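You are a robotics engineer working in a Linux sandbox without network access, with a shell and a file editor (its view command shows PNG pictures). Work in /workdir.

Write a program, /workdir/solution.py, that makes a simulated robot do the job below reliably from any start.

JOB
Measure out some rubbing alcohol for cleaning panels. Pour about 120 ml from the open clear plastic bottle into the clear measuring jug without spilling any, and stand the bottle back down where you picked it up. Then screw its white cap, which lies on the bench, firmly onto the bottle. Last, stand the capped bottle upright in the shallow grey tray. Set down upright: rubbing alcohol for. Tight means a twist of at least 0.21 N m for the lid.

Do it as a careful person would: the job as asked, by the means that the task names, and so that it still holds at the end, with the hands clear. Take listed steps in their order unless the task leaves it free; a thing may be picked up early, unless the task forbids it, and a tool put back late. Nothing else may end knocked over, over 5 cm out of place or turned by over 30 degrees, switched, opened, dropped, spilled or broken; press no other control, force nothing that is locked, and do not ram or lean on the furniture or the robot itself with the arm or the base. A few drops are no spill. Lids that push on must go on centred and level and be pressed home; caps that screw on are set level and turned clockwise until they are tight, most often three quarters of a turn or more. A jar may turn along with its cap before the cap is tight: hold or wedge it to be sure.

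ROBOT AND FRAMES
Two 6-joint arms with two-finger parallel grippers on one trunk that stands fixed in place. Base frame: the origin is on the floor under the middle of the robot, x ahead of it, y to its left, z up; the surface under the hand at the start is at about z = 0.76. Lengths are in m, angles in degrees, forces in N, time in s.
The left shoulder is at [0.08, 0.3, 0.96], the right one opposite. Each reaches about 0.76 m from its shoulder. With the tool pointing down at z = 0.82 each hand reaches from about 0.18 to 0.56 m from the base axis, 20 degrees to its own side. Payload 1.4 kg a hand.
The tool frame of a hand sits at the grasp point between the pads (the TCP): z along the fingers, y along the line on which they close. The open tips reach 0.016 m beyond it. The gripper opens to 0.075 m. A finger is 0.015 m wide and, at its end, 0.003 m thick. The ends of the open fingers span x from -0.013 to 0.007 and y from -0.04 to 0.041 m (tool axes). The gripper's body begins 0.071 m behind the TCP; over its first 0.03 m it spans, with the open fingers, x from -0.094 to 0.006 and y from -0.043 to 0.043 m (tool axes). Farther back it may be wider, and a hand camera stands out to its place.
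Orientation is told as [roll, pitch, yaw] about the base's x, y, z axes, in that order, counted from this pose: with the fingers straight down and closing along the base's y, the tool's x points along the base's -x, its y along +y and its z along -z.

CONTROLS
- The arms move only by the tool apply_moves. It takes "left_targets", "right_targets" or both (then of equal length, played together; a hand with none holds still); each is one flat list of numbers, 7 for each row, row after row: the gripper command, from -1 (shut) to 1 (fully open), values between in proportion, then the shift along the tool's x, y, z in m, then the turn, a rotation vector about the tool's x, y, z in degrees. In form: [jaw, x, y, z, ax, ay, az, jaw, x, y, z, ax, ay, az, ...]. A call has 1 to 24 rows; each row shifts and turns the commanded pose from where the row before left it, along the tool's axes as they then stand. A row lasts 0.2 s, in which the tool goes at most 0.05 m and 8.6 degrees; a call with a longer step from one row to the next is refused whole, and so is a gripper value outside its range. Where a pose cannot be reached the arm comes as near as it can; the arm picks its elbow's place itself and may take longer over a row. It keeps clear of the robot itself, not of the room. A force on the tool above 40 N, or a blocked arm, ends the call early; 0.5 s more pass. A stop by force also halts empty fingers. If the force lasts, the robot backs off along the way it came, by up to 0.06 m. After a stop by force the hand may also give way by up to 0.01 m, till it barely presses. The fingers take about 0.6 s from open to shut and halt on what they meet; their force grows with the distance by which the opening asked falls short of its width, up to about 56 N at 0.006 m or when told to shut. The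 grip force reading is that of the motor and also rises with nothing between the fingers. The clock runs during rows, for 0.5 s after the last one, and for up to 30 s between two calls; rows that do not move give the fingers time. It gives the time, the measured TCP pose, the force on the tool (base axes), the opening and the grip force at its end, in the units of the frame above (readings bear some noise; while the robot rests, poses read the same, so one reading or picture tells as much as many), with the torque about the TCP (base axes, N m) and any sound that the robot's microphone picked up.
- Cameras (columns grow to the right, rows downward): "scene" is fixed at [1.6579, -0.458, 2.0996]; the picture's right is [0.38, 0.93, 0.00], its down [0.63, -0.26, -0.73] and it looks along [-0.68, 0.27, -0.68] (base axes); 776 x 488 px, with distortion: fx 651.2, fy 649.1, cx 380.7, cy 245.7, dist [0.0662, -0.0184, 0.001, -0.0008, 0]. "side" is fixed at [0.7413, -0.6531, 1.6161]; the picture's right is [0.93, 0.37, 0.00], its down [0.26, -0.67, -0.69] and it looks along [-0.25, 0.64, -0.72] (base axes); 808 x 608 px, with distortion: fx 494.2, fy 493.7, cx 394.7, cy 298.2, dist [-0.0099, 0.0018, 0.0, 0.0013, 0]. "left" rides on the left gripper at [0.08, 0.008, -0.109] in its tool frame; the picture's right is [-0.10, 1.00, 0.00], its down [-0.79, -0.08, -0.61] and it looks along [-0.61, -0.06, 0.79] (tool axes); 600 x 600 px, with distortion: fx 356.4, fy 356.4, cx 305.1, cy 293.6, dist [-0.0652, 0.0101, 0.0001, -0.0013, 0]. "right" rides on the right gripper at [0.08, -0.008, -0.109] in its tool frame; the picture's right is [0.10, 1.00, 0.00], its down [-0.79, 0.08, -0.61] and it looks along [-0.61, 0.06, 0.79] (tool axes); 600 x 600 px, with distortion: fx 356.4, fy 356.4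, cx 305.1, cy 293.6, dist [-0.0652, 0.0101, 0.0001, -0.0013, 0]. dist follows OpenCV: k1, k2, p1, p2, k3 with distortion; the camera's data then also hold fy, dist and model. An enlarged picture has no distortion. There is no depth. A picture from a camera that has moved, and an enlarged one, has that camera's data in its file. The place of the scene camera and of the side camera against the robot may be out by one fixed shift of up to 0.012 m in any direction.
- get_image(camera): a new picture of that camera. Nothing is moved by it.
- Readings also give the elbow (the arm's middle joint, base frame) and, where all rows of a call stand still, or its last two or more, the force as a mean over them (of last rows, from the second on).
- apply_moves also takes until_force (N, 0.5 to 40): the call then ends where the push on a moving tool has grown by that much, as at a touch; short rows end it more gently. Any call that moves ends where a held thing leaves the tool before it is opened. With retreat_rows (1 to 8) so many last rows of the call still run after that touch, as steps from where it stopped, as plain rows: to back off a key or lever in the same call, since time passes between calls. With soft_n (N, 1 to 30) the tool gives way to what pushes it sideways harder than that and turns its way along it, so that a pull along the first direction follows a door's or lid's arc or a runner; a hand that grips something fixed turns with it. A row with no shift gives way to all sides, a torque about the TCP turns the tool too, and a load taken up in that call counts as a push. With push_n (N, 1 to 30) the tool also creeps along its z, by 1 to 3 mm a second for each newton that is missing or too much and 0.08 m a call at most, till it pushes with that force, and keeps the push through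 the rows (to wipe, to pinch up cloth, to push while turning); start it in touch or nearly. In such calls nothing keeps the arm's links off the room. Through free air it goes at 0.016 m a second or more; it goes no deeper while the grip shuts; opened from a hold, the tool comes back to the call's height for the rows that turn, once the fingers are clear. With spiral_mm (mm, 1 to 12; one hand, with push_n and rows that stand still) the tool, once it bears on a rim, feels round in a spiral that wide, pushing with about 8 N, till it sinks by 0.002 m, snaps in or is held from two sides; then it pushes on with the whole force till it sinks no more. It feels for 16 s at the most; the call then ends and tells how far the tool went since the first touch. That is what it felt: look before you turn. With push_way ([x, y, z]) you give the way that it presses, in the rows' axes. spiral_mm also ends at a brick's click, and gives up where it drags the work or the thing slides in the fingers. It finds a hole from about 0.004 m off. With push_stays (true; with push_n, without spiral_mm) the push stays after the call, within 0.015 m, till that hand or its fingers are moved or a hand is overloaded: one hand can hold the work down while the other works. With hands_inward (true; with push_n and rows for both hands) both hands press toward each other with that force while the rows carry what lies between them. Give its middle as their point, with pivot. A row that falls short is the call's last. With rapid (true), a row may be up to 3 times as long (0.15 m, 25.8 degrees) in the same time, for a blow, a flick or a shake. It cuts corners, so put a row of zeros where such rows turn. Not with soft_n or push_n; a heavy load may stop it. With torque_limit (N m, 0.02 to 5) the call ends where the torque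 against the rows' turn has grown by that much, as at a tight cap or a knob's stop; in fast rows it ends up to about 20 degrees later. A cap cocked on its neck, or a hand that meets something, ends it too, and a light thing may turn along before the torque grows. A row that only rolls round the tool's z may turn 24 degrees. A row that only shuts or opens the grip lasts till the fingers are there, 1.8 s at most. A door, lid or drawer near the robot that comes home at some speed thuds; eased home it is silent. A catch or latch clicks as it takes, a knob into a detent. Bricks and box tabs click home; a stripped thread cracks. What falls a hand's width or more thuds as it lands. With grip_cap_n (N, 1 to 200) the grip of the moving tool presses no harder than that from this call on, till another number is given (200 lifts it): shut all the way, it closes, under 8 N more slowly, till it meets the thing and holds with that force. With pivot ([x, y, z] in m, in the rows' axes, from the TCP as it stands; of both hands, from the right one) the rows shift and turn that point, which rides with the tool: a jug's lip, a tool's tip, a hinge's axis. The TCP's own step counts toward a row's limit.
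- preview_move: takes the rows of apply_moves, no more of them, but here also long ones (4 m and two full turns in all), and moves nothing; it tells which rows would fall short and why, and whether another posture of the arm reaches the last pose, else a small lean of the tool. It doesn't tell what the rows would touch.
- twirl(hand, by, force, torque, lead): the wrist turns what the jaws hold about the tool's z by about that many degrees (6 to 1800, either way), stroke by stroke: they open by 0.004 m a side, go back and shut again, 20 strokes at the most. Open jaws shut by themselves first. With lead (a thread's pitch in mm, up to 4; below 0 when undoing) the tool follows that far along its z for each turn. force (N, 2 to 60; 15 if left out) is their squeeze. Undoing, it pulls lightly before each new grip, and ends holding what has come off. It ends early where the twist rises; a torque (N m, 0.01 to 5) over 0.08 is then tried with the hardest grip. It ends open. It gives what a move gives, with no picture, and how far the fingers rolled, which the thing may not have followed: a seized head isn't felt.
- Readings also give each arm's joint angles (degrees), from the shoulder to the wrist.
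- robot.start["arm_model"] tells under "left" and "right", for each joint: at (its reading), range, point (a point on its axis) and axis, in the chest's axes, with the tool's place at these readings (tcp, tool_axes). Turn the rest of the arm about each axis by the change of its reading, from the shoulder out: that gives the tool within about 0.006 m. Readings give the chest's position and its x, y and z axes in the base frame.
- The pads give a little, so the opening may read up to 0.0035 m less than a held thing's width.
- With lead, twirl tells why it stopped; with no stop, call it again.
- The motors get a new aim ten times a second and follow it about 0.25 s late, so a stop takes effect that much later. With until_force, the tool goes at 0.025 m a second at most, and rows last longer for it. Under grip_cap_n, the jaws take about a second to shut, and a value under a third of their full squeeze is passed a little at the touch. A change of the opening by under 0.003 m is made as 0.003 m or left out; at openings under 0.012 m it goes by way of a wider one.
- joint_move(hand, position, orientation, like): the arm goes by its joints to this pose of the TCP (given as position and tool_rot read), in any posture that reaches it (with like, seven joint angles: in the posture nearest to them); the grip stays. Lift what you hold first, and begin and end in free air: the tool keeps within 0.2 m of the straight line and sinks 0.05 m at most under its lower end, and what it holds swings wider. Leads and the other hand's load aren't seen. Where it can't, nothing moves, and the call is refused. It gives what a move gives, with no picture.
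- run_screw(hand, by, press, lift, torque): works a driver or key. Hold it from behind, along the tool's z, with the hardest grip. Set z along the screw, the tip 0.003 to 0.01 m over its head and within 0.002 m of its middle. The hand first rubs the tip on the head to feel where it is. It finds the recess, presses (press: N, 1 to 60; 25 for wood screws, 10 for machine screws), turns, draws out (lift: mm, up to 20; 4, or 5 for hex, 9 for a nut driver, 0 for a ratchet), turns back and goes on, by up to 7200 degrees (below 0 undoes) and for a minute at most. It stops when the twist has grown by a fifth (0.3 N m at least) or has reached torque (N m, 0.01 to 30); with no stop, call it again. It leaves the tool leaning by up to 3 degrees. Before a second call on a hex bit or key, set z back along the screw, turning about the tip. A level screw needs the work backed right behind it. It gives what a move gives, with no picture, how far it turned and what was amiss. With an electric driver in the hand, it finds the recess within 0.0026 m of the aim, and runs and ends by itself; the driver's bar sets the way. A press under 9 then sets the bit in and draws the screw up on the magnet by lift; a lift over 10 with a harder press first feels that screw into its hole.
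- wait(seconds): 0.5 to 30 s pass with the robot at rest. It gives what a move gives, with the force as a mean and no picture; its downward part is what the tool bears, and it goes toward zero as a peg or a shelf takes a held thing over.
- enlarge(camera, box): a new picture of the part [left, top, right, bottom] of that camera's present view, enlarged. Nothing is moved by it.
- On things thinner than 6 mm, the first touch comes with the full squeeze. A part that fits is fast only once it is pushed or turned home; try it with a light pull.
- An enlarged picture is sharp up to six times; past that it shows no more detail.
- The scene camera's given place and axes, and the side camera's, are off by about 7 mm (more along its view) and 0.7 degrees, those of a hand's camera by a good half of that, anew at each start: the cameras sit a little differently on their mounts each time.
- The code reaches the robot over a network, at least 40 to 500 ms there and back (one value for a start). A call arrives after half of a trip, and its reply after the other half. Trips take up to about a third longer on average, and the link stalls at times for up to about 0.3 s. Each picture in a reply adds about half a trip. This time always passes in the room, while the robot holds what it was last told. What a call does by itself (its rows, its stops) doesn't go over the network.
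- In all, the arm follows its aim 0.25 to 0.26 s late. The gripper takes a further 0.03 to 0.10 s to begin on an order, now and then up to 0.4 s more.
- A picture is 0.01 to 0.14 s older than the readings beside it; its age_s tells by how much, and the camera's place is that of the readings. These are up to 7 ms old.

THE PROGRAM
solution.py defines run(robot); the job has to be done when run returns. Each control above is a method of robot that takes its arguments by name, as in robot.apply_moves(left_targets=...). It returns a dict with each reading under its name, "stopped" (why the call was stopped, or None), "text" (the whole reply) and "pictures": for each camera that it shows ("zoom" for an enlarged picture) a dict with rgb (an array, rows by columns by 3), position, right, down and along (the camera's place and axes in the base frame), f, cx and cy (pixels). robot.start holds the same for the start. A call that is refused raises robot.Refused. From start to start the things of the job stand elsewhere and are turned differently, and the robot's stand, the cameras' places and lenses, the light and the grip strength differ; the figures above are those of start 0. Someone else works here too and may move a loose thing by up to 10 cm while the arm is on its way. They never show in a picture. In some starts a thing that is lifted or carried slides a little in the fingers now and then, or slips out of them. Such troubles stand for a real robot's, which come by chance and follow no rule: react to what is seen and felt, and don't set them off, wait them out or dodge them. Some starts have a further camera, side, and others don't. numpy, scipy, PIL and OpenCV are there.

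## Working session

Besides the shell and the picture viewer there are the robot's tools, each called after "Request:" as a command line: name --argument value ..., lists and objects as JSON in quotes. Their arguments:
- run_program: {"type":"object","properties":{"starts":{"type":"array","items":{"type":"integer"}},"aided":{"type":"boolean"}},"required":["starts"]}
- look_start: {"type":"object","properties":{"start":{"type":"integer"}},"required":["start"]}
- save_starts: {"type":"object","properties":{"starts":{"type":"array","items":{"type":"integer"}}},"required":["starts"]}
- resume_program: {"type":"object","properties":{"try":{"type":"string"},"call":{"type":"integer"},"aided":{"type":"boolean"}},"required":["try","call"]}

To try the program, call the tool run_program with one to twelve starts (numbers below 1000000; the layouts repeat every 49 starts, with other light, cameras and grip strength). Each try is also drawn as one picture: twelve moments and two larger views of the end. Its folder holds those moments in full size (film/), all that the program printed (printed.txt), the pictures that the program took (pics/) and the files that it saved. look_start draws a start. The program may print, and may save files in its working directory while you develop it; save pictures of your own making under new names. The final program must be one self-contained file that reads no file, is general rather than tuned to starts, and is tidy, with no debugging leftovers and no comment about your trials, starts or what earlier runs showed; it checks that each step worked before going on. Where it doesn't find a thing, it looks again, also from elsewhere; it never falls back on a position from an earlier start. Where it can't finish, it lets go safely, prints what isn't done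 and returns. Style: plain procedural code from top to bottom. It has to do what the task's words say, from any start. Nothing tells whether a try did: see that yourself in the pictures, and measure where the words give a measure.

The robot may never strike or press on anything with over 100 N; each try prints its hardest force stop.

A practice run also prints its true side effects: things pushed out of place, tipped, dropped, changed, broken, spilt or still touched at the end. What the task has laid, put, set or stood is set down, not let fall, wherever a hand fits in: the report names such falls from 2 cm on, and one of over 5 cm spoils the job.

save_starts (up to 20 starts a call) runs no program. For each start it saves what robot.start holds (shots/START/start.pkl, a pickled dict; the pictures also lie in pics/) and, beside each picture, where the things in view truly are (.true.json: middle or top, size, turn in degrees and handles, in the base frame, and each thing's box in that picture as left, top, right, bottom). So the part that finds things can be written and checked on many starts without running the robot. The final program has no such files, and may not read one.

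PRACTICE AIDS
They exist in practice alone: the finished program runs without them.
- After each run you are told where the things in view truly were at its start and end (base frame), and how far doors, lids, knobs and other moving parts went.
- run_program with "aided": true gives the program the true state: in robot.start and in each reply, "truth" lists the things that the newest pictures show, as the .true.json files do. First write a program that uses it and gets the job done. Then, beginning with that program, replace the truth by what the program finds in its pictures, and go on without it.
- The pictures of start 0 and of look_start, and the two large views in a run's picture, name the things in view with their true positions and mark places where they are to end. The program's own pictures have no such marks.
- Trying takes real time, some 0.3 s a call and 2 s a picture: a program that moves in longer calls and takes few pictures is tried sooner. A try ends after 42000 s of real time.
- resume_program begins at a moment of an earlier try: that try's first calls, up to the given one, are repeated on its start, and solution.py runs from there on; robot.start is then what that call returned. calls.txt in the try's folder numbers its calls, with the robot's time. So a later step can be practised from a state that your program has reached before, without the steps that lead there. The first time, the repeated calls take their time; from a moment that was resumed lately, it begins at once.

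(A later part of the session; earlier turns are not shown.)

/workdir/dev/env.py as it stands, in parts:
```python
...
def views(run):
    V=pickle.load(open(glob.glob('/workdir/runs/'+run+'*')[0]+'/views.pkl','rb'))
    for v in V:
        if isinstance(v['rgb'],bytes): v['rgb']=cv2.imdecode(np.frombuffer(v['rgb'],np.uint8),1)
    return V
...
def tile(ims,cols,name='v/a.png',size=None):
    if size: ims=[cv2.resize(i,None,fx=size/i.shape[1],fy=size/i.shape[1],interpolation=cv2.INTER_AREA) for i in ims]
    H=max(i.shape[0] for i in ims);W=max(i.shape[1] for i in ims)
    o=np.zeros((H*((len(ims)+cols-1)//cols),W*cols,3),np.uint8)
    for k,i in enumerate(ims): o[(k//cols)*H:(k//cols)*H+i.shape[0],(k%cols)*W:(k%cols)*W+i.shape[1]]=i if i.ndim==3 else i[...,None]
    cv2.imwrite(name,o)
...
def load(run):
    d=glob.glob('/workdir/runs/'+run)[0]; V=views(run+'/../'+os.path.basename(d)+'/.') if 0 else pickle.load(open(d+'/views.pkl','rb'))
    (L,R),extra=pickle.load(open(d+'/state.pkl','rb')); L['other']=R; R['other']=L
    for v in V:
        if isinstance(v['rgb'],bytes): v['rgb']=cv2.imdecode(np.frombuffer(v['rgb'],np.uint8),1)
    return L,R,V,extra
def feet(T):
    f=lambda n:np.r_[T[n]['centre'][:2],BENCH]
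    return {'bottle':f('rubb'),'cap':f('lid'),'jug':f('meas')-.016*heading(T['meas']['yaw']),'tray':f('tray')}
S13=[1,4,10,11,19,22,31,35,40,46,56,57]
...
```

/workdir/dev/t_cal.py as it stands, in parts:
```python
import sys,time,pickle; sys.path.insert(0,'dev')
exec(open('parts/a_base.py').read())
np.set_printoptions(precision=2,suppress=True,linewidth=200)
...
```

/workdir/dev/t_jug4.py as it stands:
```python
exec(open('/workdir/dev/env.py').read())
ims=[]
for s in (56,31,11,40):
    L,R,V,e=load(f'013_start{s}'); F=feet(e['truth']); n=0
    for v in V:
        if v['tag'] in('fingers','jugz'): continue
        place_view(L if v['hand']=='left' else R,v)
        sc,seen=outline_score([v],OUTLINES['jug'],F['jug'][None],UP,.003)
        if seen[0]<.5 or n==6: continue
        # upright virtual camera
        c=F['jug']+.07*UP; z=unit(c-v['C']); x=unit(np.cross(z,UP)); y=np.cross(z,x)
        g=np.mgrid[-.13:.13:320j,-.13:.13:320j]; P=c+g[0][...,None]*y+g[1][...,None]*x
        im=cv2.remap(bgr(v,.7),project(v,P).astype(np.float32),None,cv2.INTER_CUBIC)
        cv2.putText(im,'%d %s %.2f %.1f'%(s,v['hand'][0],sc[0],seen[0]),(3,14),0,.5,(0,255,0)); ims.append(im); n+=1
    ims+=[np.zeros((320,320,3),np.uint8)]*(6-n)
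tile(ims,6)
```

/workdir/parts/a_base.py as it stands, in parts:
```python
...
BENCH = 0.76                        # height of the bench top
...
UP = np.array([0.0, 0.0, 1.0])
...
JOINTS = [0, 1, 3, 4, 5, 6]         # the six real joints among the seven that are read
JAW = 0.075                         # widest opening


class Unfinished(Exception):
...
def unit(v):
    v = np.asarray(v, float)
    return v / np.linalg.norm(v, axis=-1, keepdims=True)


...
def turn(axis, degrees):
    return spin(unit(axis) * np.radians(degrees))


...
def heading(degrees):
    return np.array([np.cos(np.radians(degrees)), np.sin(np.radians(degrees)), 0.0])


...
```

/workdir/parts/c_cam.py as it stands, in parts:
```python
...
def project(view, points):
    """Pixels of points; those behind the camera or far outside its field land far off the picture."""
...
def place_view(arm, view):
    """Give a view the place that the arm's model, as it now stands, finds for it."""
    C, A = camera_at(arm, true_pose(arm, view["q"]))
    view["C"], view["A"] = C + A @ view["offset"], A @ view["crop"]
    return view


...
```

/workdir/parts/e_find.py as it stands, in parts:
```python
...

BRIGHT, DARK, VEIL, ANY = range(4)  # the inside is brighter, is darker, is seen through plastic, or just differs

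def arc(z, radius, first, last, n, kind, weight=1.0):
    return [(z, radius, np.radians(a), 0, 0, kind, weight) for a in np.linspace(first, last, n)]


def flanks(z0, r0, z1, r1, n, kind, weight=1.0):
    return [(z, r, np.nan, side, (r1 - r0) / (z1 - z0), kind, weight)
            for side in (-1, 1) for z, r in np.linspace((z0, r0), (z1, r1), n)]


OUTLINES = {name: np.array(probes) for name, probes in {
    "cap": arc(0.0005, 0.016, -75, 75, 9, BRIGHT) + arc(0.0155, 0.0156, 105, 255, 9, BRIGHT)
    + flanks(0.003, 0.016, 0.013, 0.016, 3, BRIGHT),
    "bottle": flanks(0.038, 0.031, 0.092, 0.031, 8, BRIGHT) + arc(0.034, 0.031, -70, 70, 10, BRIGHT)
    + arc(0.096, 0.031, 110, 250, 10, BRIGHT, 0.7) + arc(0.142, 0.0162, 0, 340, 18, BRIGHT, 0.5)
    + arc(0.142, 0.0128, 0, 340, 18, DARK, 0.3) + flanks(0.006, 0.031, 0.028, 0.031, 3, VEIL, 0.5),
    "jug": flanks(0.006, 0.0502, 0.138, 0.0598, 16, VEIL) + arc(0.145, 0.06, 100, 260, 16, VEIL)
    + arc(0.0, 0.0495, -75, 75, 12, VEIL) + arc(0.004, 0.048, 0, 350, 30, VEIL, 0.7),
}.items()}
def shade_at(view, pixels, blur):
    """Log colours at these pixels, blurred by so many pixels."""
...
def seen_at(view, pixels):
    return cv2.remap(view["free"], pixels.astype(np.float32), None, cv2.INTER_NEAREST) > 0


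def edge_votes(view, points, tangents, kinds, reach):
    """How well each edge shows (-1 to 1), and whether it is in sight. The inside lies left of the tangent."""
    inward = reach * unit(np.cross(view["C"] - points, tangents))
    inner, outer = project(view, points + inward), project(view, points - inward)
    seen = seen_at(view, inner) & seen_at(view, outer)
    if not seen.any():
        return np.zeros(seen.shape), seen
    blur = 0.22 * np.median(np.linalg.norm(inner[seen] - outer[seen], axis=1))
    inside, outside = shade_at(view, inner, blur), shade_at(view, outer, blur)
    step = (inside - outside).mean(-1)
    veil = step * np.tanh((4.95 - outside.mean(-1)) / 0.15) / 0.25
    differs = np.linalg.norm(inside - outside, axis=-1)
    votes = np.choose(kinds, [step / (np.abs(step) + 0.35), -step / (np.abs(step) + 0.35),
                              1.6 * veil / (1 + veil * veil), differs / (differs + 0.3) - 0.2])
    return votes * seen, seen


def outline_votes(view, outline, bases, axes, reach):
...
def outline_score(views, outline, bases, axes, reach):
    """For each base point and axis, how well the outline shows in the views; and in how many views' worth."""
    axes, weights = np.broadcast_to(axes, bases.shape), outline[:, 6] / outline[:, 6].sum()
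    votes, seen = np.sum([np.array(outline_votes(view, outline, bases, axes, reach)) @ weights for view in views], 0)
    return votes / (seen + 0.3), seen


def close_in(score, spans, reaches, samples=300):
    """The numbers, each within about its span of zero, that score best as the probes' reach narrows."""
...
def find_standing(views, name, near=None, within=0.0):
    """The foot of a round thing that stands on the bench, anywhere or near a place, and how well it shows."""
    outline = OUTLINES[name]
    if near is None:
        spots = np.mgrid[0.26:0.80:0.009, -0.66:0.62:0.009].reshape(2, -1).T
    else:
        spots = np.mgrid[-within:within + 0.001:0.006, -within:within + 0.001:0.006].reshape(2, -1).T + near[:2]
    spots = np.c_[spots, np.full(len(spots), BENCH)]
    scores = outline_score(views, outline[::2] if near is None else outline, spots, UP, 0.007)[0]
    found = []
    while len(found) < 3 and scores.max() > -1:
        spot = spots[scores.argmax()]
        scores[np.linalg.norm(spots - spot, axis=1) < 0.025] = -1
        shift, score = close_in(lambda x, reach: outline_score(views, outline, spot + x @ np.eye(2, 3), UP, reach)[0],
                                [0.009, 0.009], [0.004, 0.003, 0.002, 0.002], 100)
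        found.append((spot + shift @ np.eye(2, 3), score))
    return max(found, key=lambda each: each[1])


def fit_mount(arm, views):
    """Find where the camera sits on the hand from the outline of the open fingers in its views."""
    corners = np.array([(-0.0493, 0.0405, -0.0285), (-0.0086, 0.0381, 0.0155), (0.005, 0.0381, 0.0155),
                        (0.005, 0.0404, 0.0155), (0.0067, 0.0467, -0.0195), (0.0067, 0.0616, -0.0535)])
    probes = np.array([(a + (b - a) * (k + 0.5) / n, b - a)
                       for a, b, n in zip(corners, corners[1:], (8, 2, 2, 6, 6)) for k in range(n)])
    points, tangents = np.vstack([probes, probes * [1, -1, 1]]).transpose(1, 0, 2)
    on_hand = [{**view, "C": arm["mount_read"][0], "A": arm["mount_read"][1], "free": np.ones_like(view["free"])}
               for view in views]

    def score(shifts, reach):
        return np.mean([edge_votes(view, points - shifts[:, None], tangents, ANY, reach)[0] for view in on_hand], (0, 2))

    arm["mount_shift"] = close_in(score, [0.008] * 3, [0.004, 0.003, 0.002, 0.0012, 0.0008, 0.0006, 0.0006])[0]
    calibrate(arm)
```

View /workdir/v/a.png

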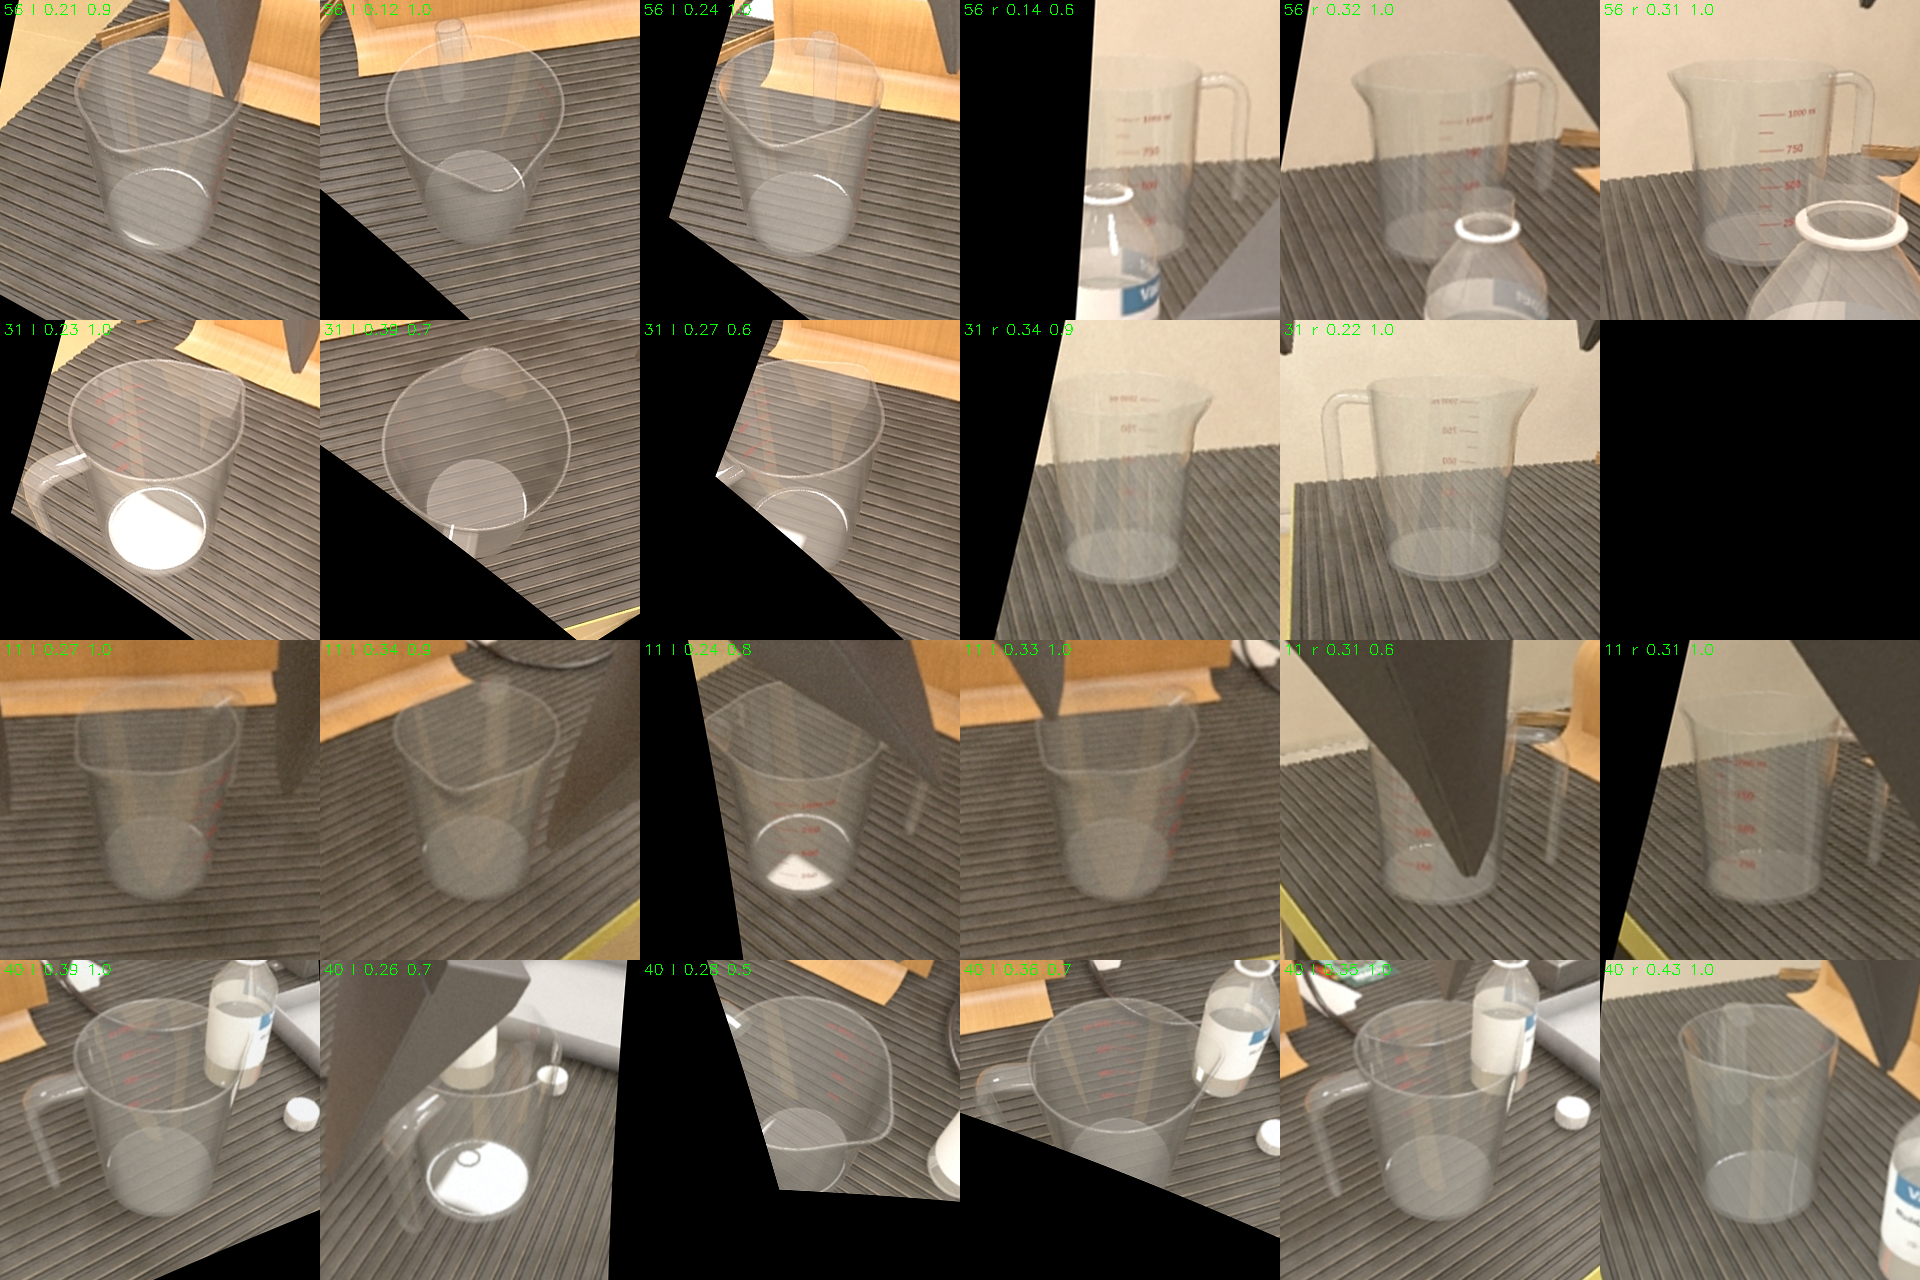

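```bash
cd /workdir && sed -i 's/-\.016\*heading(T/-.014*heading(T/' dev/env.py && cat > dev/t_jug5.py <<'EOF'
exec(open('/workdir/dev/env.py').read())
rim=[];side=[];stats=[]
for s in S13:
    L,R,V,e=load(f'013_start{s}'); F=feet(e['truth']); y=e['truth']['meas']['yaw']
    W=[place_view(L if v['hand']=='left' else R,v) for v in V if v['tag'] not in('fingers',)]
    j,_=find_standing(W,'jug',F['jug'],.01); h=heading(y); k=heading(y+90)
    for v in W:
        g=np.mgrid[-.12:.12:480j,-.12:.12:480j]
        el=unit(v['C']-j-.1*UP)
        for store,P,ok in ((rim,j+.145*UP+g[0][...,None]*k+g[1][...,None]*h,el[2]>.4),(side,j+(.08-g[0][...,None])*UP+g[1][...,None]*h,abs(el@k)>.75)):
            if not ok: continue
            uv=project(v,P); a=shade_at(v,uv,.6)-shade_at(v,uv,5); m=seen_at(v,uv)[...,None]
            store.append((np.clip(a,-.15,.15)*m,m))
        got=[]; old=edge_votes
        edge_votes=lambda view,points,t,k,r: got.append((points,t))
        outline_votes(v,OUTLINES['jug'],j[None],UP[None],.001); edge_votes=old
        P,T=got[0]; n=.004*unit(np.cross(v['C']-P,T)); a,b=project(v,P+n),project(v,P-n); ok=(seen_at(v,a)&seen_at(v,b))[0]
        if ok.any():
            bl=.22*np.median(np.linalg.norm(a-b,axis=-1)[0][ok]); I,O=shade_at(v,a,bl)[0],shade_at(v,b,bl)[0]
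            stats.append(np.c_[np.arange(len(ok)),O.mean(1),(I-O).mean(1),(I-O)[:,2]-(I-O)[:,0],(I-O)[:,1]-(I-O)[:,[0,2]].mean(1)][ok])
ims=[]
for st in (rim,side):
    a=sum(x[0] for x in st)/(sum(x[1] for x in st)+1); im=np.clip(110+a[...,::-1]*1600,0,255).astype(np.uint8); im=cv2.resize(im,None,fx=2,fy=2)
    for t in range(0,960,80): im[t,::6]=(0,255,0); im[::6,t]=(0,255,0)
    ims.append(im)
tile(ims,2)
S=np.vstack(stats)
for nm,lo,hi in (('flank',0,32),('rimfar',32,48),('foot',48,60),('floor',60,90)):
    X=S[(S[:,0]>=lo)&(S[:,0]<hi)]
    for a,b in ((3,4),(4,4.3),(4.3,4.6),(4.6,4.9),(4.9,5.2),(5.2,6)):
        Y=X[(X[:,1]>a)&(X[:,1]<b)]
        if len(Y)>20: print(nm,a,b,len(Y),'lum',np.percentile(Y[:,2],[15,50,85]).round(2),'blue',np.percentile(Y[:,3],[15,50,85]).round(3),'green',np.percentile(Y[:,4],[15,50,85]).round(3))
EOF
python3 dev/t_jug5.py
```

```text
flank 3 4 62 lum [0.14 0.33 0.57] blue [0.017 0.051 0.091] green [-0.011 -0.002  0.006]
flank 4 4.3 1088 lum [0.02 0.15 0.28] blue [-0.018  0.04   0.078] green [-0.013 -0.002  0.007]
flank 4.3 4.6 1134 lum [-0.04  0.1   0.24] blue [-0.045  0.025  0.067] green [-0.011 -0.     0.009]
flank 4.6 4.9 229 lum [-0.18  0.01  0.21] blue [-0.066 -0.002  0.078] green [-0.014  0.002  0.01 ]
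flank 4.9 5.2 217 lum [-0.29 -0.18 -0.01] blue [-0.081 -0.007  0.069] green [-0.01   0.003  0.011]
flank 5.2 6 68 lum [-0.3  -0.21 -0.16] blue [-0.051 -0.015  0.007] green [0.001 0.009 0.013]
rimfar 4 4.3 146 lum [0.24 0.35 0.52] blue [0.023 0.068 0.113] green [-0.012 -0.004  0.005]
rimfar 4.3 4.6 357 lum [0.18 0.3  0.41] blue [0.007 0.058 0.118] green [-0.015 -0.003  0.006]
rimfar 4.6 4.9 139 lum [-0.04  0.11  0.23] blue [0.003 0.102 0.453] green [-0.081 -0.013  0.005]
rimfar 4.9 5.2 435 lum [-0.12 -0.02  0.03] blue [0.009 0.036 0.237] green [-0.053  0.002  0.007]
rimfar 5.2 6 249 lum [-0.12 -0.05 -0.01] blue [-0.008  0.019  0.037] green [-0.001  0.004  0.008]
foot 3 4 33 lum [0.37 0.54 0.66] blue [0.065 0.105 0.145] green [-0.016 -0.011 -0.003]
foot 4 4.3 464 lum [0.24 0.37 0.5 ] blue [0.045 0.078 0.106] green [-0.012 -0.004  0.004]
foot 4.3 4.6 513 lum [0.15 0.31 0.45] blue [0.034 0.069 0.104] green [-0.009 -0.002  0.005]
foot 4.6 4.9 38 lum [0.09 0.26 0.64] blue [0.004 0.078 0.211] green [-0.005  0.004  0.008]
floor 4 4.3 458 lum [0.24 0.33 0.45] blue [0.04  0.068 0.1  ] green [-0.01  -0.003  0.005]
floor 4.3 4.6 1299 lum [0.13 0.24 0.37] blue [0.013 0.043 0.08 ] green [-0.009 -0.001  0.006]
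floor 4.6 4.9 855 lum [0.07 0.14 0.28] blue [0.007 0.034 0.076] green [-0.011 -0.004  0.003]
floor 4.9 5.2 103 lum [0.   0.09 0.22] blue [-0.01   0.02   0.067] green [-0.006 -0.002  0.004]
```

View /workdir/v/a.png

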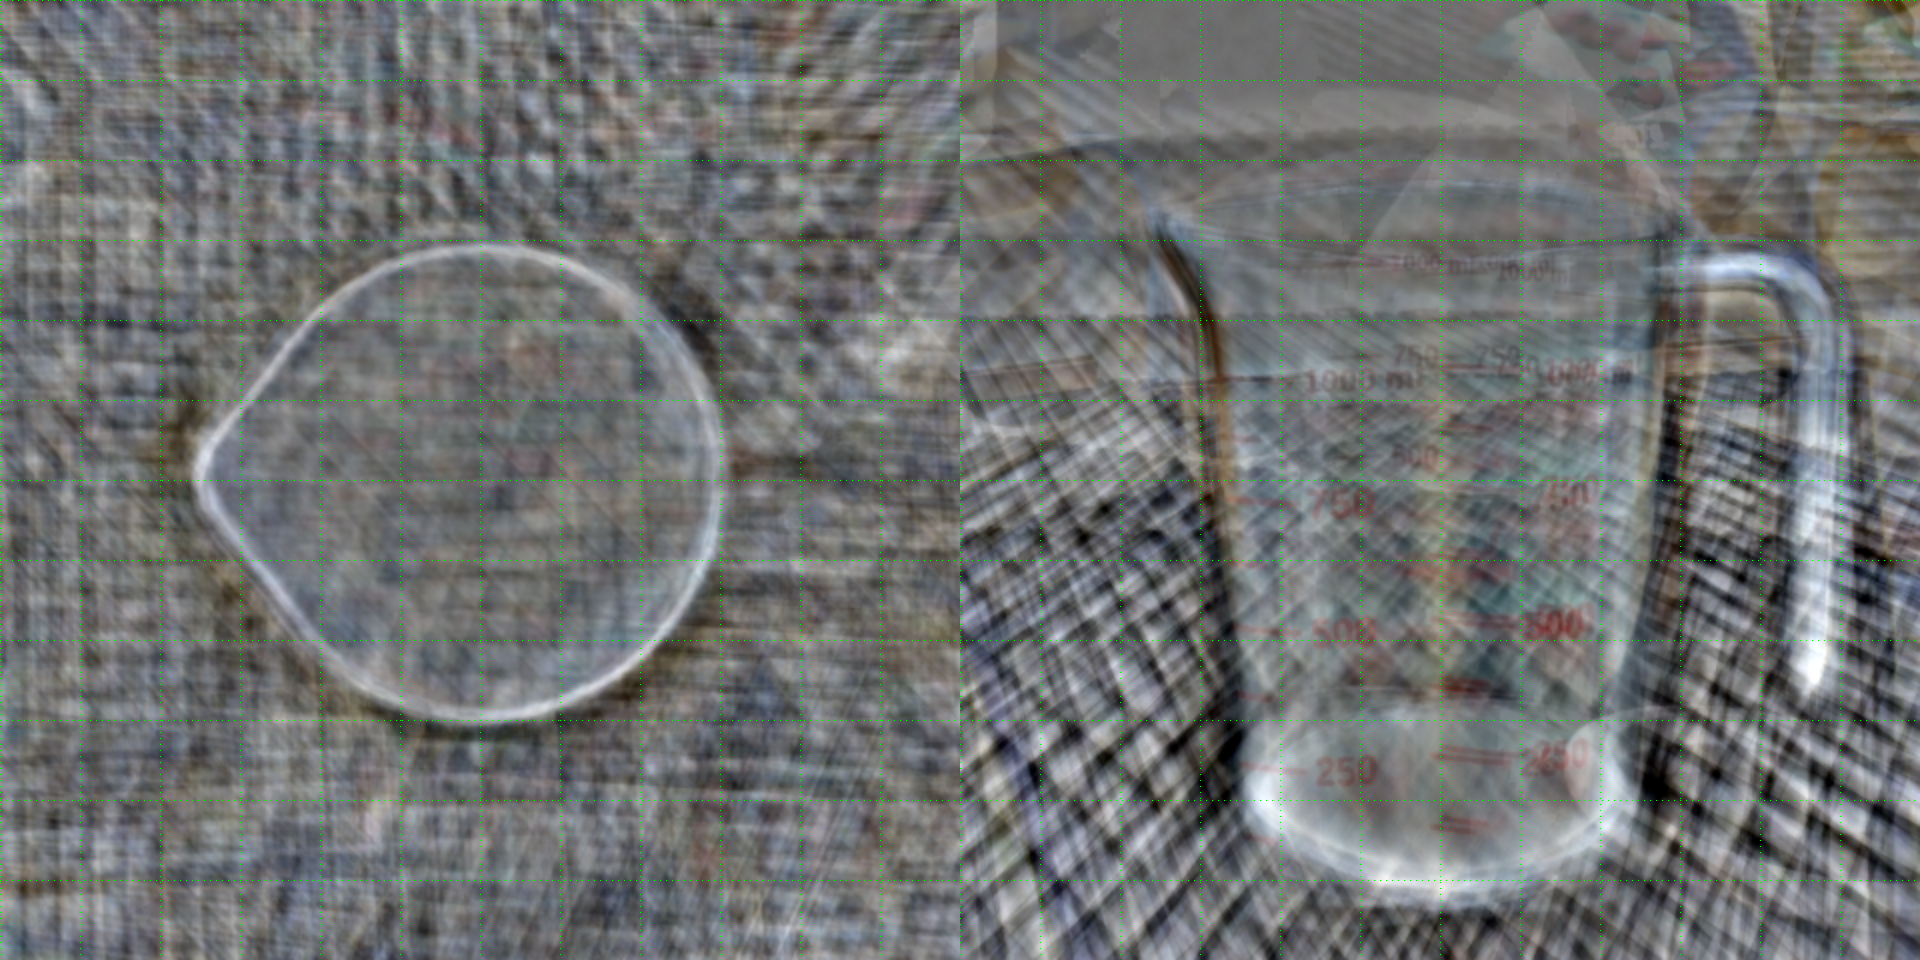

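```bash
cd /workdir && python3 - <<'EOF'
s=open('parts/e_find.py').read()
s=s.replace('''BRIGHT, DARK, VEIL, ANY = range(4)  # the inside is brighter, is darker, is seen through plastic, or just differs''','''# The inside is brighter, is darker, is seen through plastic, is the mat seen through plastic, or just differs.
BRIGHT, DARK, VEIL, HAZE, ANY = range(5)''')
s=s.replace('''    "jug": flanks(0.006, 0.0502, 0.138, 0.0598, 16, VEIL) + arc(0.145, 0.06, 100, 260, 16, VEIL)
    + arc(0.0, 0.0495, -75, 75, 12, VEIL) + arc(0.004, 0.048, 0, 350, 30, VEIL, 0.7),''','''    "jug": flanks(0.006, 0.0502, 0.12, 0.0585, 14, VEIL, 0.7) + arc(0.145, 0.06, 100, 260, 16, VEIL, 0.7)
    + arc(0.0, 0.0495, -75, 75, 14, HAZE) + arc(0.004, 0.048, 80, 280, 18, HAZE),''')
s=s.replace('''    veil = step * np.tanh((4.95 - outside.mean(-1)) / 0.15) / 0.25
    differs = np.linalg.norm(inside - outside, axis=-1)
    votes = np.choose(kinds, [step / (np.abs(step) + 0.35), -step / (np.abs(step) + 0.35),
                              1.6 * veil / (1 + veil * veil), differs / (differs + 0.3) - 0.2])''','''    dim = np.tanh((4.95 - outside.mean(-1)) / 0.15)
    bluer = np.tanh((inside - outside) @ [-20, 0, 20]) * np.exp(-step * step * 2)
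    veil, haze = step * dim / 0.2, step / 0.3
    differs = np.linalg.norm(inside - outside, axis=-1)
    votes = np.choose(kinds, [step / (np.abs(step) + 0.35), -step / (np.abs(step) + 0.35),
                              1.2 * veil / (1 + veil * veil) + 0.3 * bluer,
                              (1.2 * haze / (1 + haze * haze) + 0.3 * bluer) * (dim + 1) / 2,
                              differs / (differs + 0.3) - 0.2])''')
s=s.replace('''    return votes / (seen + 0.3), seen
''','''    return votes / (seen + 0.15 * len(views)), seen
''')
s=s.replace('''

def fit_mount(''','''

def find_handle(views, jug):
    """The azimuth of the jug's handle; its spout lies opposite."""
    bar = [(r, 0, z) for r, z in ((0.066, 0.133), (0.076, 0.133), (0.087, 0.131), (0.095, 0.118))]
    bar += [(0.092 + 0.045 * (z - 0.03), 0, z) for z in np.arange(0.105, 0.03, -0.009)]
    rim = [(0.059 + 0.011 * np.exp(-((a - 180) / 21) ** 2)) * heading(a) + 0.145 * UP for a in range(140, 221, 5)]
    azimuths = np.arange(0, 360, 4)
    turns = np.array([turn(UP, azimuth).T for azimuth in azimuths])
    scores = np.zeros(len(azimuths))
    for line, half in ((np.array(bar), 0.0045), (np.array(rim), 0.0015)):
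        points, tangents = jug + line @ turns, np.gradient(line, axis=0) @ turns
        for view in views:
            across = half * unit(np.cross(view["C"] - points, tangents))
            sides = [edge_votes(view, points - k * across, k * tangents, VEIL, half)[0] for k in (1, -1)]
            scores += (sides[0] + sides[1]).mean(1)
    return azimuths[scores.argmax()]


def tray_score(views, places, reach):
    """For each place (x, y, azimuth), how well the tray's outline shows in the views."""
    steps = np.linspace(-0.75, 0.75, 6)
    spots = np.array([(k, step) for k in (1, -1) for step in steps] + [(step, k) for k in (1, -1) for step in steps])
    turns = np.exp(1j * np.radians(places[:, 2:]))
    rim, out = places[:, :2] @ [[1], [1j]] + turns * (spots * TRAY[:2] @ [1, 1j]), turns * (np.fix(spots) @ [1, 1j])
    rim, out = (np.stack([z.real, z.imag, 0 * z.real], -1) for z in (rim, out))
    votes, seen = 0, 0
    for view in views:
        facing = ((view["C"] - rim) * out).sum(-1, keepdims=True) > 0
        points = rim + BENCH * UP + np.where(facing, -0.005 * out, TRAY[2] * UP)
        view_votes, view_seen = edge_votes(view, points, np.cross(UP, out), BRIGHT, reach)
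        votes, seen = votes + view_votes.mean(1), seen + view_seen.mean(1)
    return votes / (seen + 0.15 * len(views))


def find_tray(views, near=None, within=0.0):
    """The tray's place (x, y, azimuth), anywhere or near a place, and how well it shows."""
    if near is None:
        places = np.mgrid[0.3:0.74:0.025, -0.66:0.62:0.025, 0:180:10].reshape(3, -1).T
    else:
        places = np.mgrid[-within:within + 0.001:0.015, -within:within + 0.001:0.015, -30:31:6].reshape(3, -1).T + near
    place = places[tray_score(views, places, 0.02).argmax()]
    shift, score = close_in(lambda x, reach: tray_score(views, place + x, reach), [0.02, 0.02, 8], [0.012, 0.008, 0.005, 0.004])
    return place + shift, score


def fit_mount(''')
open('parts/e_find.py','w').write(s)
s=open('parts/a_base.py').read()
s=s.replace('''JAW = 0.075                         # widest opening
''','''JAW = 0.075                         # widest opening
TRAY = np.array([0.15, 0.12, 0.035])  # half length, half width, height
''')
open('parts/a_base.py','w').write(s)
EOF
cat > dev/t_find.py <<'EOF'
exec(open('/workdir/dev/env.py').read())
E=[]
for s in S13:
    L,R,V,e=load(f'013_start{s}'); F=feet(e['truth'])
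    W=[place_view(L if v['hand']=='left' else R,v) for v in V if v['tag'] in('cal','rest')]
    out=f'{s:3d}'
    spots=np.mgrid[0.26:0.80:0.009, -0.66:0.62:0.009].reshape(2, -1).T; spots=np.c_[spots,np.full(len(spots),BENCH)]
    for n in ('bottle','cap','jug'):
        p,sc=find_standing(W,n); out+=f'  {n} {((p-F[n])[:2]*1000).round()} {sc:.2f}'
        sp=spots[np.linalg.norm(spots-F[n],axis=1)>.05]; sc,seen=outline_score(W,OUTLINES[n],sp,UP,.007); i=sc.argmax()
        t0,seen0=outline_score(W,OUTLINES[n],F[n][None],UP,.007)
        out+=' (%.2f false %.2f %.2f)'%(t0[0],sc[i],find_standing(W,n,sp[i],.01)[1])
    out+=' handle %d'%((find_handle(W,p)-e['truth']['meas']['yaw']+180)%360-180)
    t=time.time(); p,sc=find_tray(W); out+=' tray %s %.0f %.2f %.1fs'%(((p[:2]-F['tray'][:2])*1000).round(),(p[2]-e['truth']['tray']['yaw']+90)%180-90,sc,time.time()-t)
    print(out,flush=True)
EOF
python3 dev/t_find.py
```

```text
  1  bottle [-0.  1.] 0.40 (0.39 false 0.18 0.10)  cap [1. 0.] 0.58 (0.61 false 0.39 0.30)  jug [3. 0.] 0.36 (0.48 false 0.20 0.11) handle -2 tray [ 4. -1.] -0 0.43 1.3s
  4  bottle [0. 0.] 0.38 (0.36 false 0.14 0.08)  cap [ 1. -0.] 0.57 (0.60 false 0.41 0.29)  jug [4. 1.] 0.41 (0.50 false 0.18 0.13) handle -3 tray [-31.  26.] 89 0.32 1.3s
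 10  bottle [1. 0.] 0.40 (0.36 false 0.16 0.08)  cap [ 1. -1.] 0.55 (0.58 false 0.46 0.29)  jug [3. 1.] 0.36 (0.45 false 0.19 0.12) handle 3 tray [ 2. -2.] 0 0.44 1.3s
 11  bottle [1. 1.] 0.30 (0.40 false 0.19 0.10)  cap [2. 1.] 0.52 (0.62 false 0.25 0.16)  jug [3. 4.] 0.34 (0.48 false 0.21 0.15) handle 2 tray [3. 0.] 1 0.48 1.4s
 19  bottle [-2. -8.] 0.23 (0.26 false 0.16 0.10)  cap [-1. -6.] 0.42 (0.58 false 0.44 0.25)  jug [-1. -2.] 0.30 (0.45 false 0.30 0.19) handle 4 tray [-32.  19.] -90 0.28 1.3s
 22  bottle [0. 0.] 0.41 (0.38 false 0.15 0.09)  cap [1. 0.] 0.54 (0.57 false 0.44 0.29)  jug [3. 1.] 0.34 (0.43 false 0.31 0.19) handle -176 tray [ 2. -1.] 0 0.46 1.4s
 31  bottle [ 1. -1.] 0.40 (0.39 false 0.17 0.10)  cap [ 2. -1.] 0.51 (0.59 false 0.44 0.28)  jug [2. 2.] 0.31 (0.42 false 0.19 0.11) handle 0 tray [ 2. -1.] -0 0.48 1.3s
 35  bottle [-1. -0.] 0.37 (0.35 false 0.18 0.09)  cap [ 0. -2.] 0.58 (0.61 false 0.42 0.30)  jug [ 4. -1.] 0.40 (0.51 false 0.20 0.12) handle -3 tray [-29.  27.] -90 0.30 1.4s
 40  bottle [-1. -1.] 0.39 (0.38 false 0.17 0.08)  cap [ 1. -1.] 0.54 (0.57 false 0.43 0.28)  jug [ 2. -1.] 0.43 (0.50 false 0.18 0.14) handle -1 tray [ 0. -2.] 1 0.45 1.3s
 46  bottle [ 0. -0.] 0.38 (0.38 false 0.16 0.09)  cap [2. 0.] 0.58 (0.61 false 0.45 0.31)  jug [2. 3.] 0.33 (0.45 false 0.19 0.08) handle -2 tray [ 1. -3.] 1 0.45 1.3s
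 56  bottle [2. 1.] 0.30 (0.34 false 0.16 0.12)  cap [2. 0.] 0.53 (0.60 false 0.44 0.28)  jug [4. 1.] 0.24 (0.39 false 0.19 0.09) handle 6 tray [ 2. -2.] -0 0.45 1.3s
 57  bottle [-0. -1.] 0.35 (0.36 false 0.18 0.11)  cap [1. 0.] 0.53 (0.60 false 0.32 0.15)  jug [-0.  2.] 0.36 (0.50 false 0.19 0.14) handle 0 tray [2. 0.] 1 0.49 1.4s
```

```bash
cd /workdir && sed -i 's/for s in (56,31,11,40)/for s in (22,19)/' dev/t_jug4.py && python3 dev/t_jug4.py
```

```text
(no output)
```

View /workdir/v/a.png

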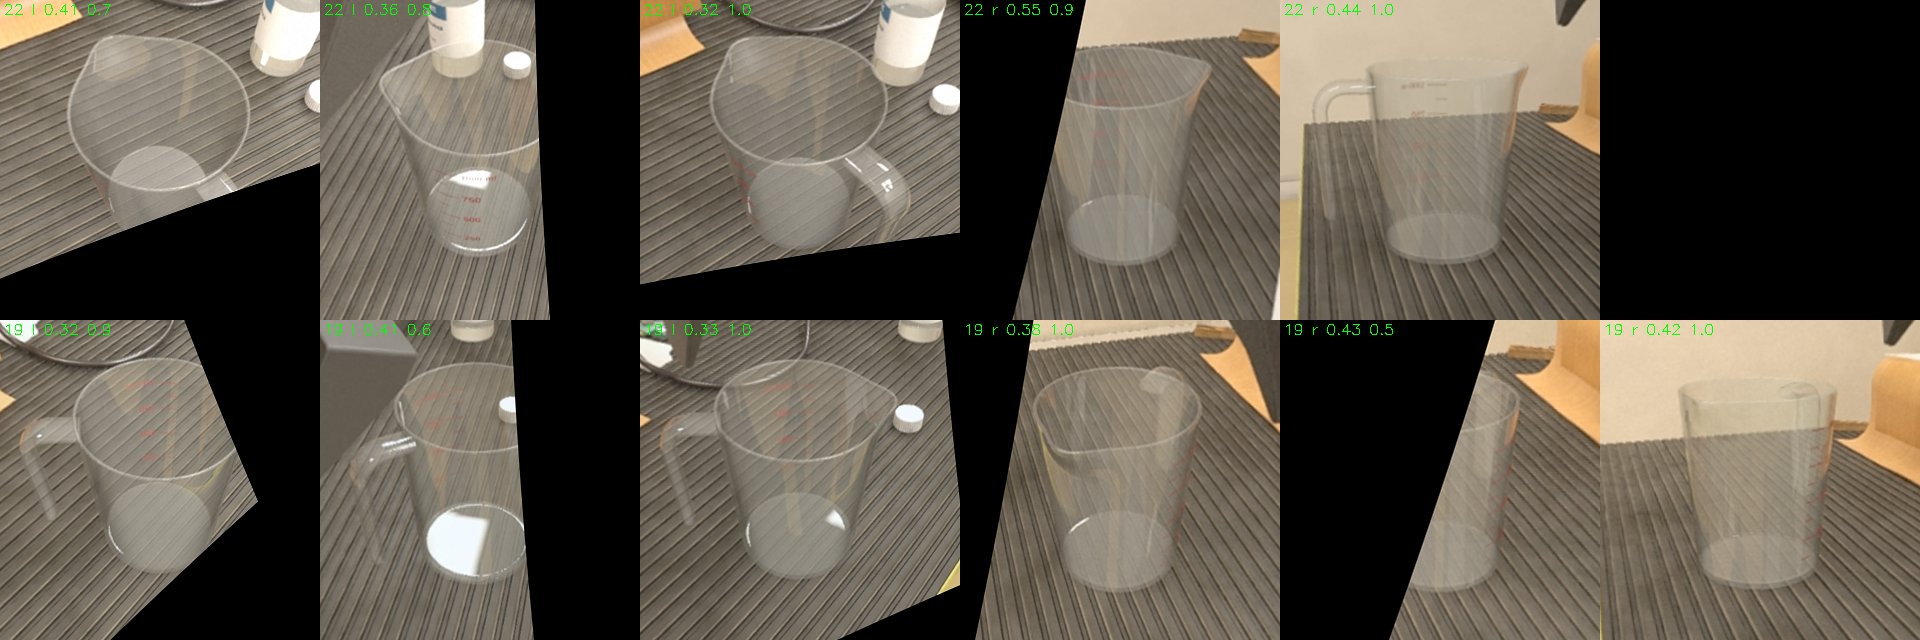

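```bash
cd /workdir && python3 - <<'EOF'
s=open('parts/e_find.py').read()
s=s.replace('for a in range(140, 221, 5)]','for a in range(0, 360, 5)]')
s=s.replace('((np.array(bar), 0.0045), (np.array(rim), 0.0015))','((np.array(bar), 0.0045), (np.array(rim), 0.002))')
s=s.replace('scores += (sides[0] + sides[1]).mean(1)','scores += (sides[0] + sides[1]).sum(1)')
s=s.replace('''    shift, score = close_in(lambda x, reach: tray_score(views, place + x, reach), [0.02, 0.02, 8], [0.012, 0.008, 0.005, 0.004])
    return place + shift, score
''','''    found = []
    for first in (place, place + [0, 0, 90]):
        shift, score = close_in(lambda x, reach: tray_score(views, first + x, reach), [0.04, 0.04, 8],
                                [0.02, 0.012, 0.008, 0.005, 0.004])
        found.append((first + shift, score))
    return max(found, key=lambda each: each[1])
''')
open('parts/e_find.py','w').write(s)
EOF
python3 dev/t_find.py | sed 's/.*handle/handle/'; cat runs/010_start0/printed.txt; python3 dev/vw.py 010 4 480 jug lip
```

```text
handle 2 tray [ 4. -1.] -0 0.43 1.5s
handle -3 tray [ 2. -2.] -0 0.34 1.6s
handle 3 tray [ 3. -2.] 0 0.44 1.6s
handle 6 tray [2. 0.] 1 0.47 1.4s
handle 4 tray [ 2. -7.] 0 0.33 1.4s
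handle -176 tray [ 2. -1.] 0 0.46 1.7s
handle -108 tray [ 2. -1.] -0 0.48 1.6s
handle -3 tray [ 0. -3.] 1 0.34 1.6s
handle -1 tray [-1. -2.] 0 0.46 1.6s
handle -2 tray [ 1. -3.] 1 0.45 1.6s
handle 2 tray [ 2. -2.] -0 0.45 1.6s
handle 0 tray [2. 0.] 1 0.49 1.5s
up 78.9 tilt 0.3 lip [ 0.0043 -0.0112  0.1816] 13.573250532150269
72 90.1 tilt 71.6 lip [ 0.0027 -0.0123  0.0754] 38.92209601402283
92 93.3 tilt 91.6 lip [ 0.0035 -0.0115  0.047 ] 129.47264575958252
97 96.0 tilt 96.8 lip [ 0.0037 -0.0099  0.0465] 412.0927093029022
45 100.2 tilt 46.2 lip [ 0.0045 -0.0127  0.1239] 798.2506663799286
0 104.8 tilt 1.7 lip [ 0.0072 -0.0118  0.1703] 814.9566974639893
```

View /workdir/v/a.png

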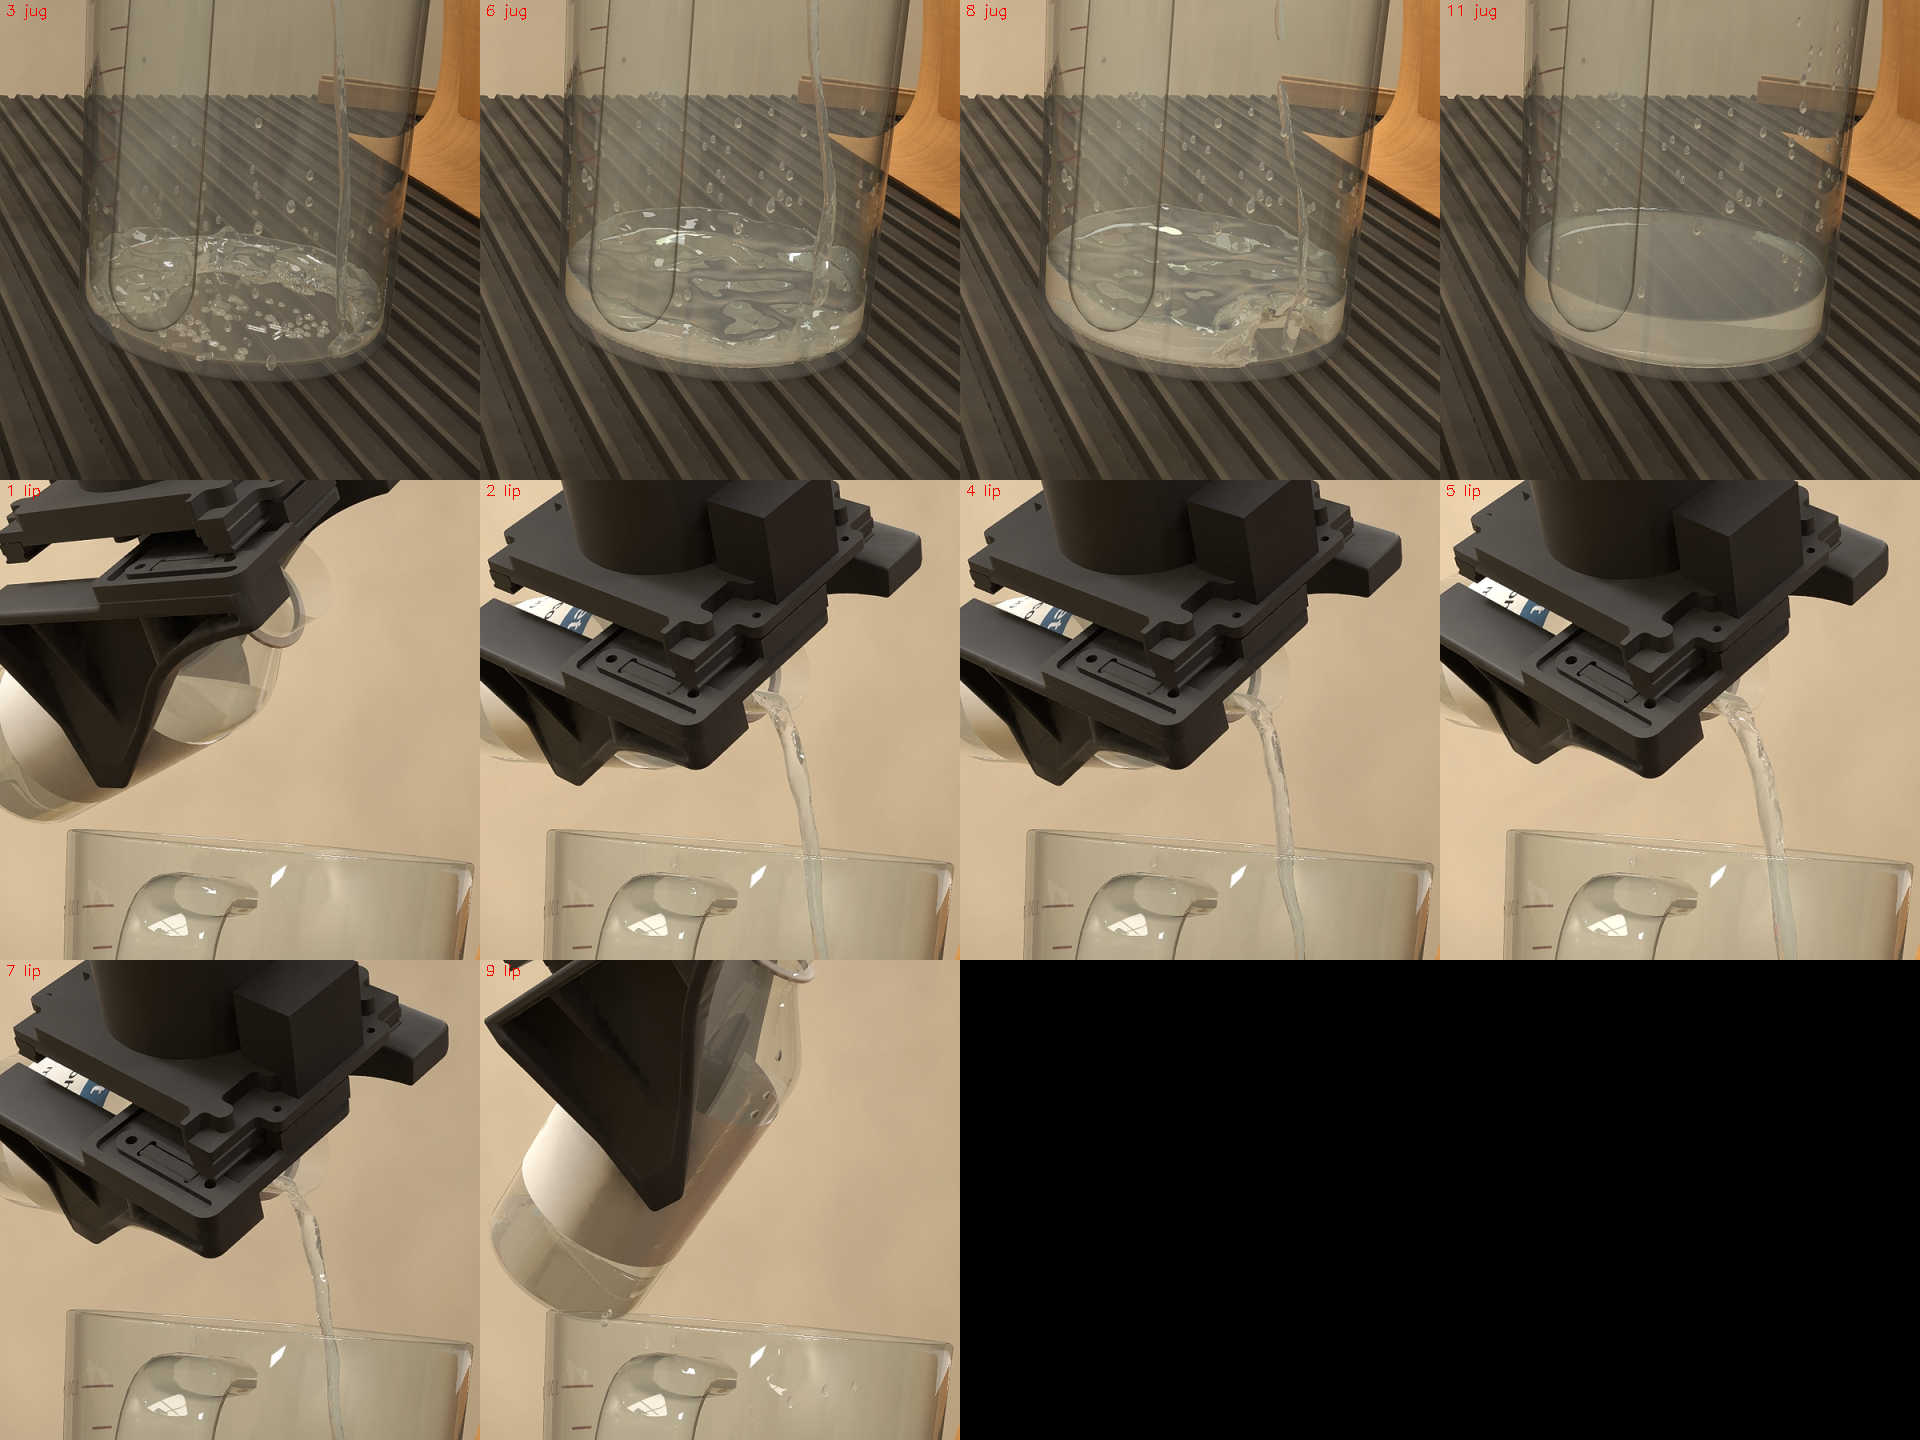

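```bash
cd /workdir && cat > dev/t_jug6.py <<'EOF'
exec(open('/workdir/dev/env.py').read())
acc=0;n=0; DATA=[]
for s in S13:
    L,R,V,e=load(f'013_start{s}'); F=feet(e['truth']); y=e['truth']['meas']['yaw']
    W=[place_view(L if v['hand']=='left' else R,v) for v in V if v['tag'] in('cal','rest')]
    j,_=find_standing(W,'jug',F['jug'],.01); DATA.append((s,W,j,y))
    for v in W:
        z,a=np.mgrid[.15:0:300j,-180:180:720j]; r=.0495+.0735*z; P=j+np.stack([r*np.cos(np.radians(a+y)),r*np.sin(np.radians(a+y)),z],-1)
        uv=project(v,P); red=(shade_at(v,uv,.8)-shade_at(v,uv,5))@[1,-1,0]; m=seen_at(v,uv)
        acc=acc+np.clip(red,-.1,.1)*m; n=n+m
im=np.clip(100+acc/n*3000,0,255).astype(np.uint8); im=cv2.cvtColor(cv2.resize(im,None,fx=2,fy=2),cv2.COLOR_GRAY2BGR)
for t in range(0,1440,120): im[::6,t]=(0,255,0)
for t in range(0,600,40): im[t,::6]=(0,255,0)
cv2.imwrite('v/a.png',im)
for s,W,j,y in DATA:
    for v in W: v.pop('shades',None)
pickle.dump(DATA,open('v/jugs.pkl','wb'))
EOF
python3 dev/t_jug6.py
```

```text
(no output)
```

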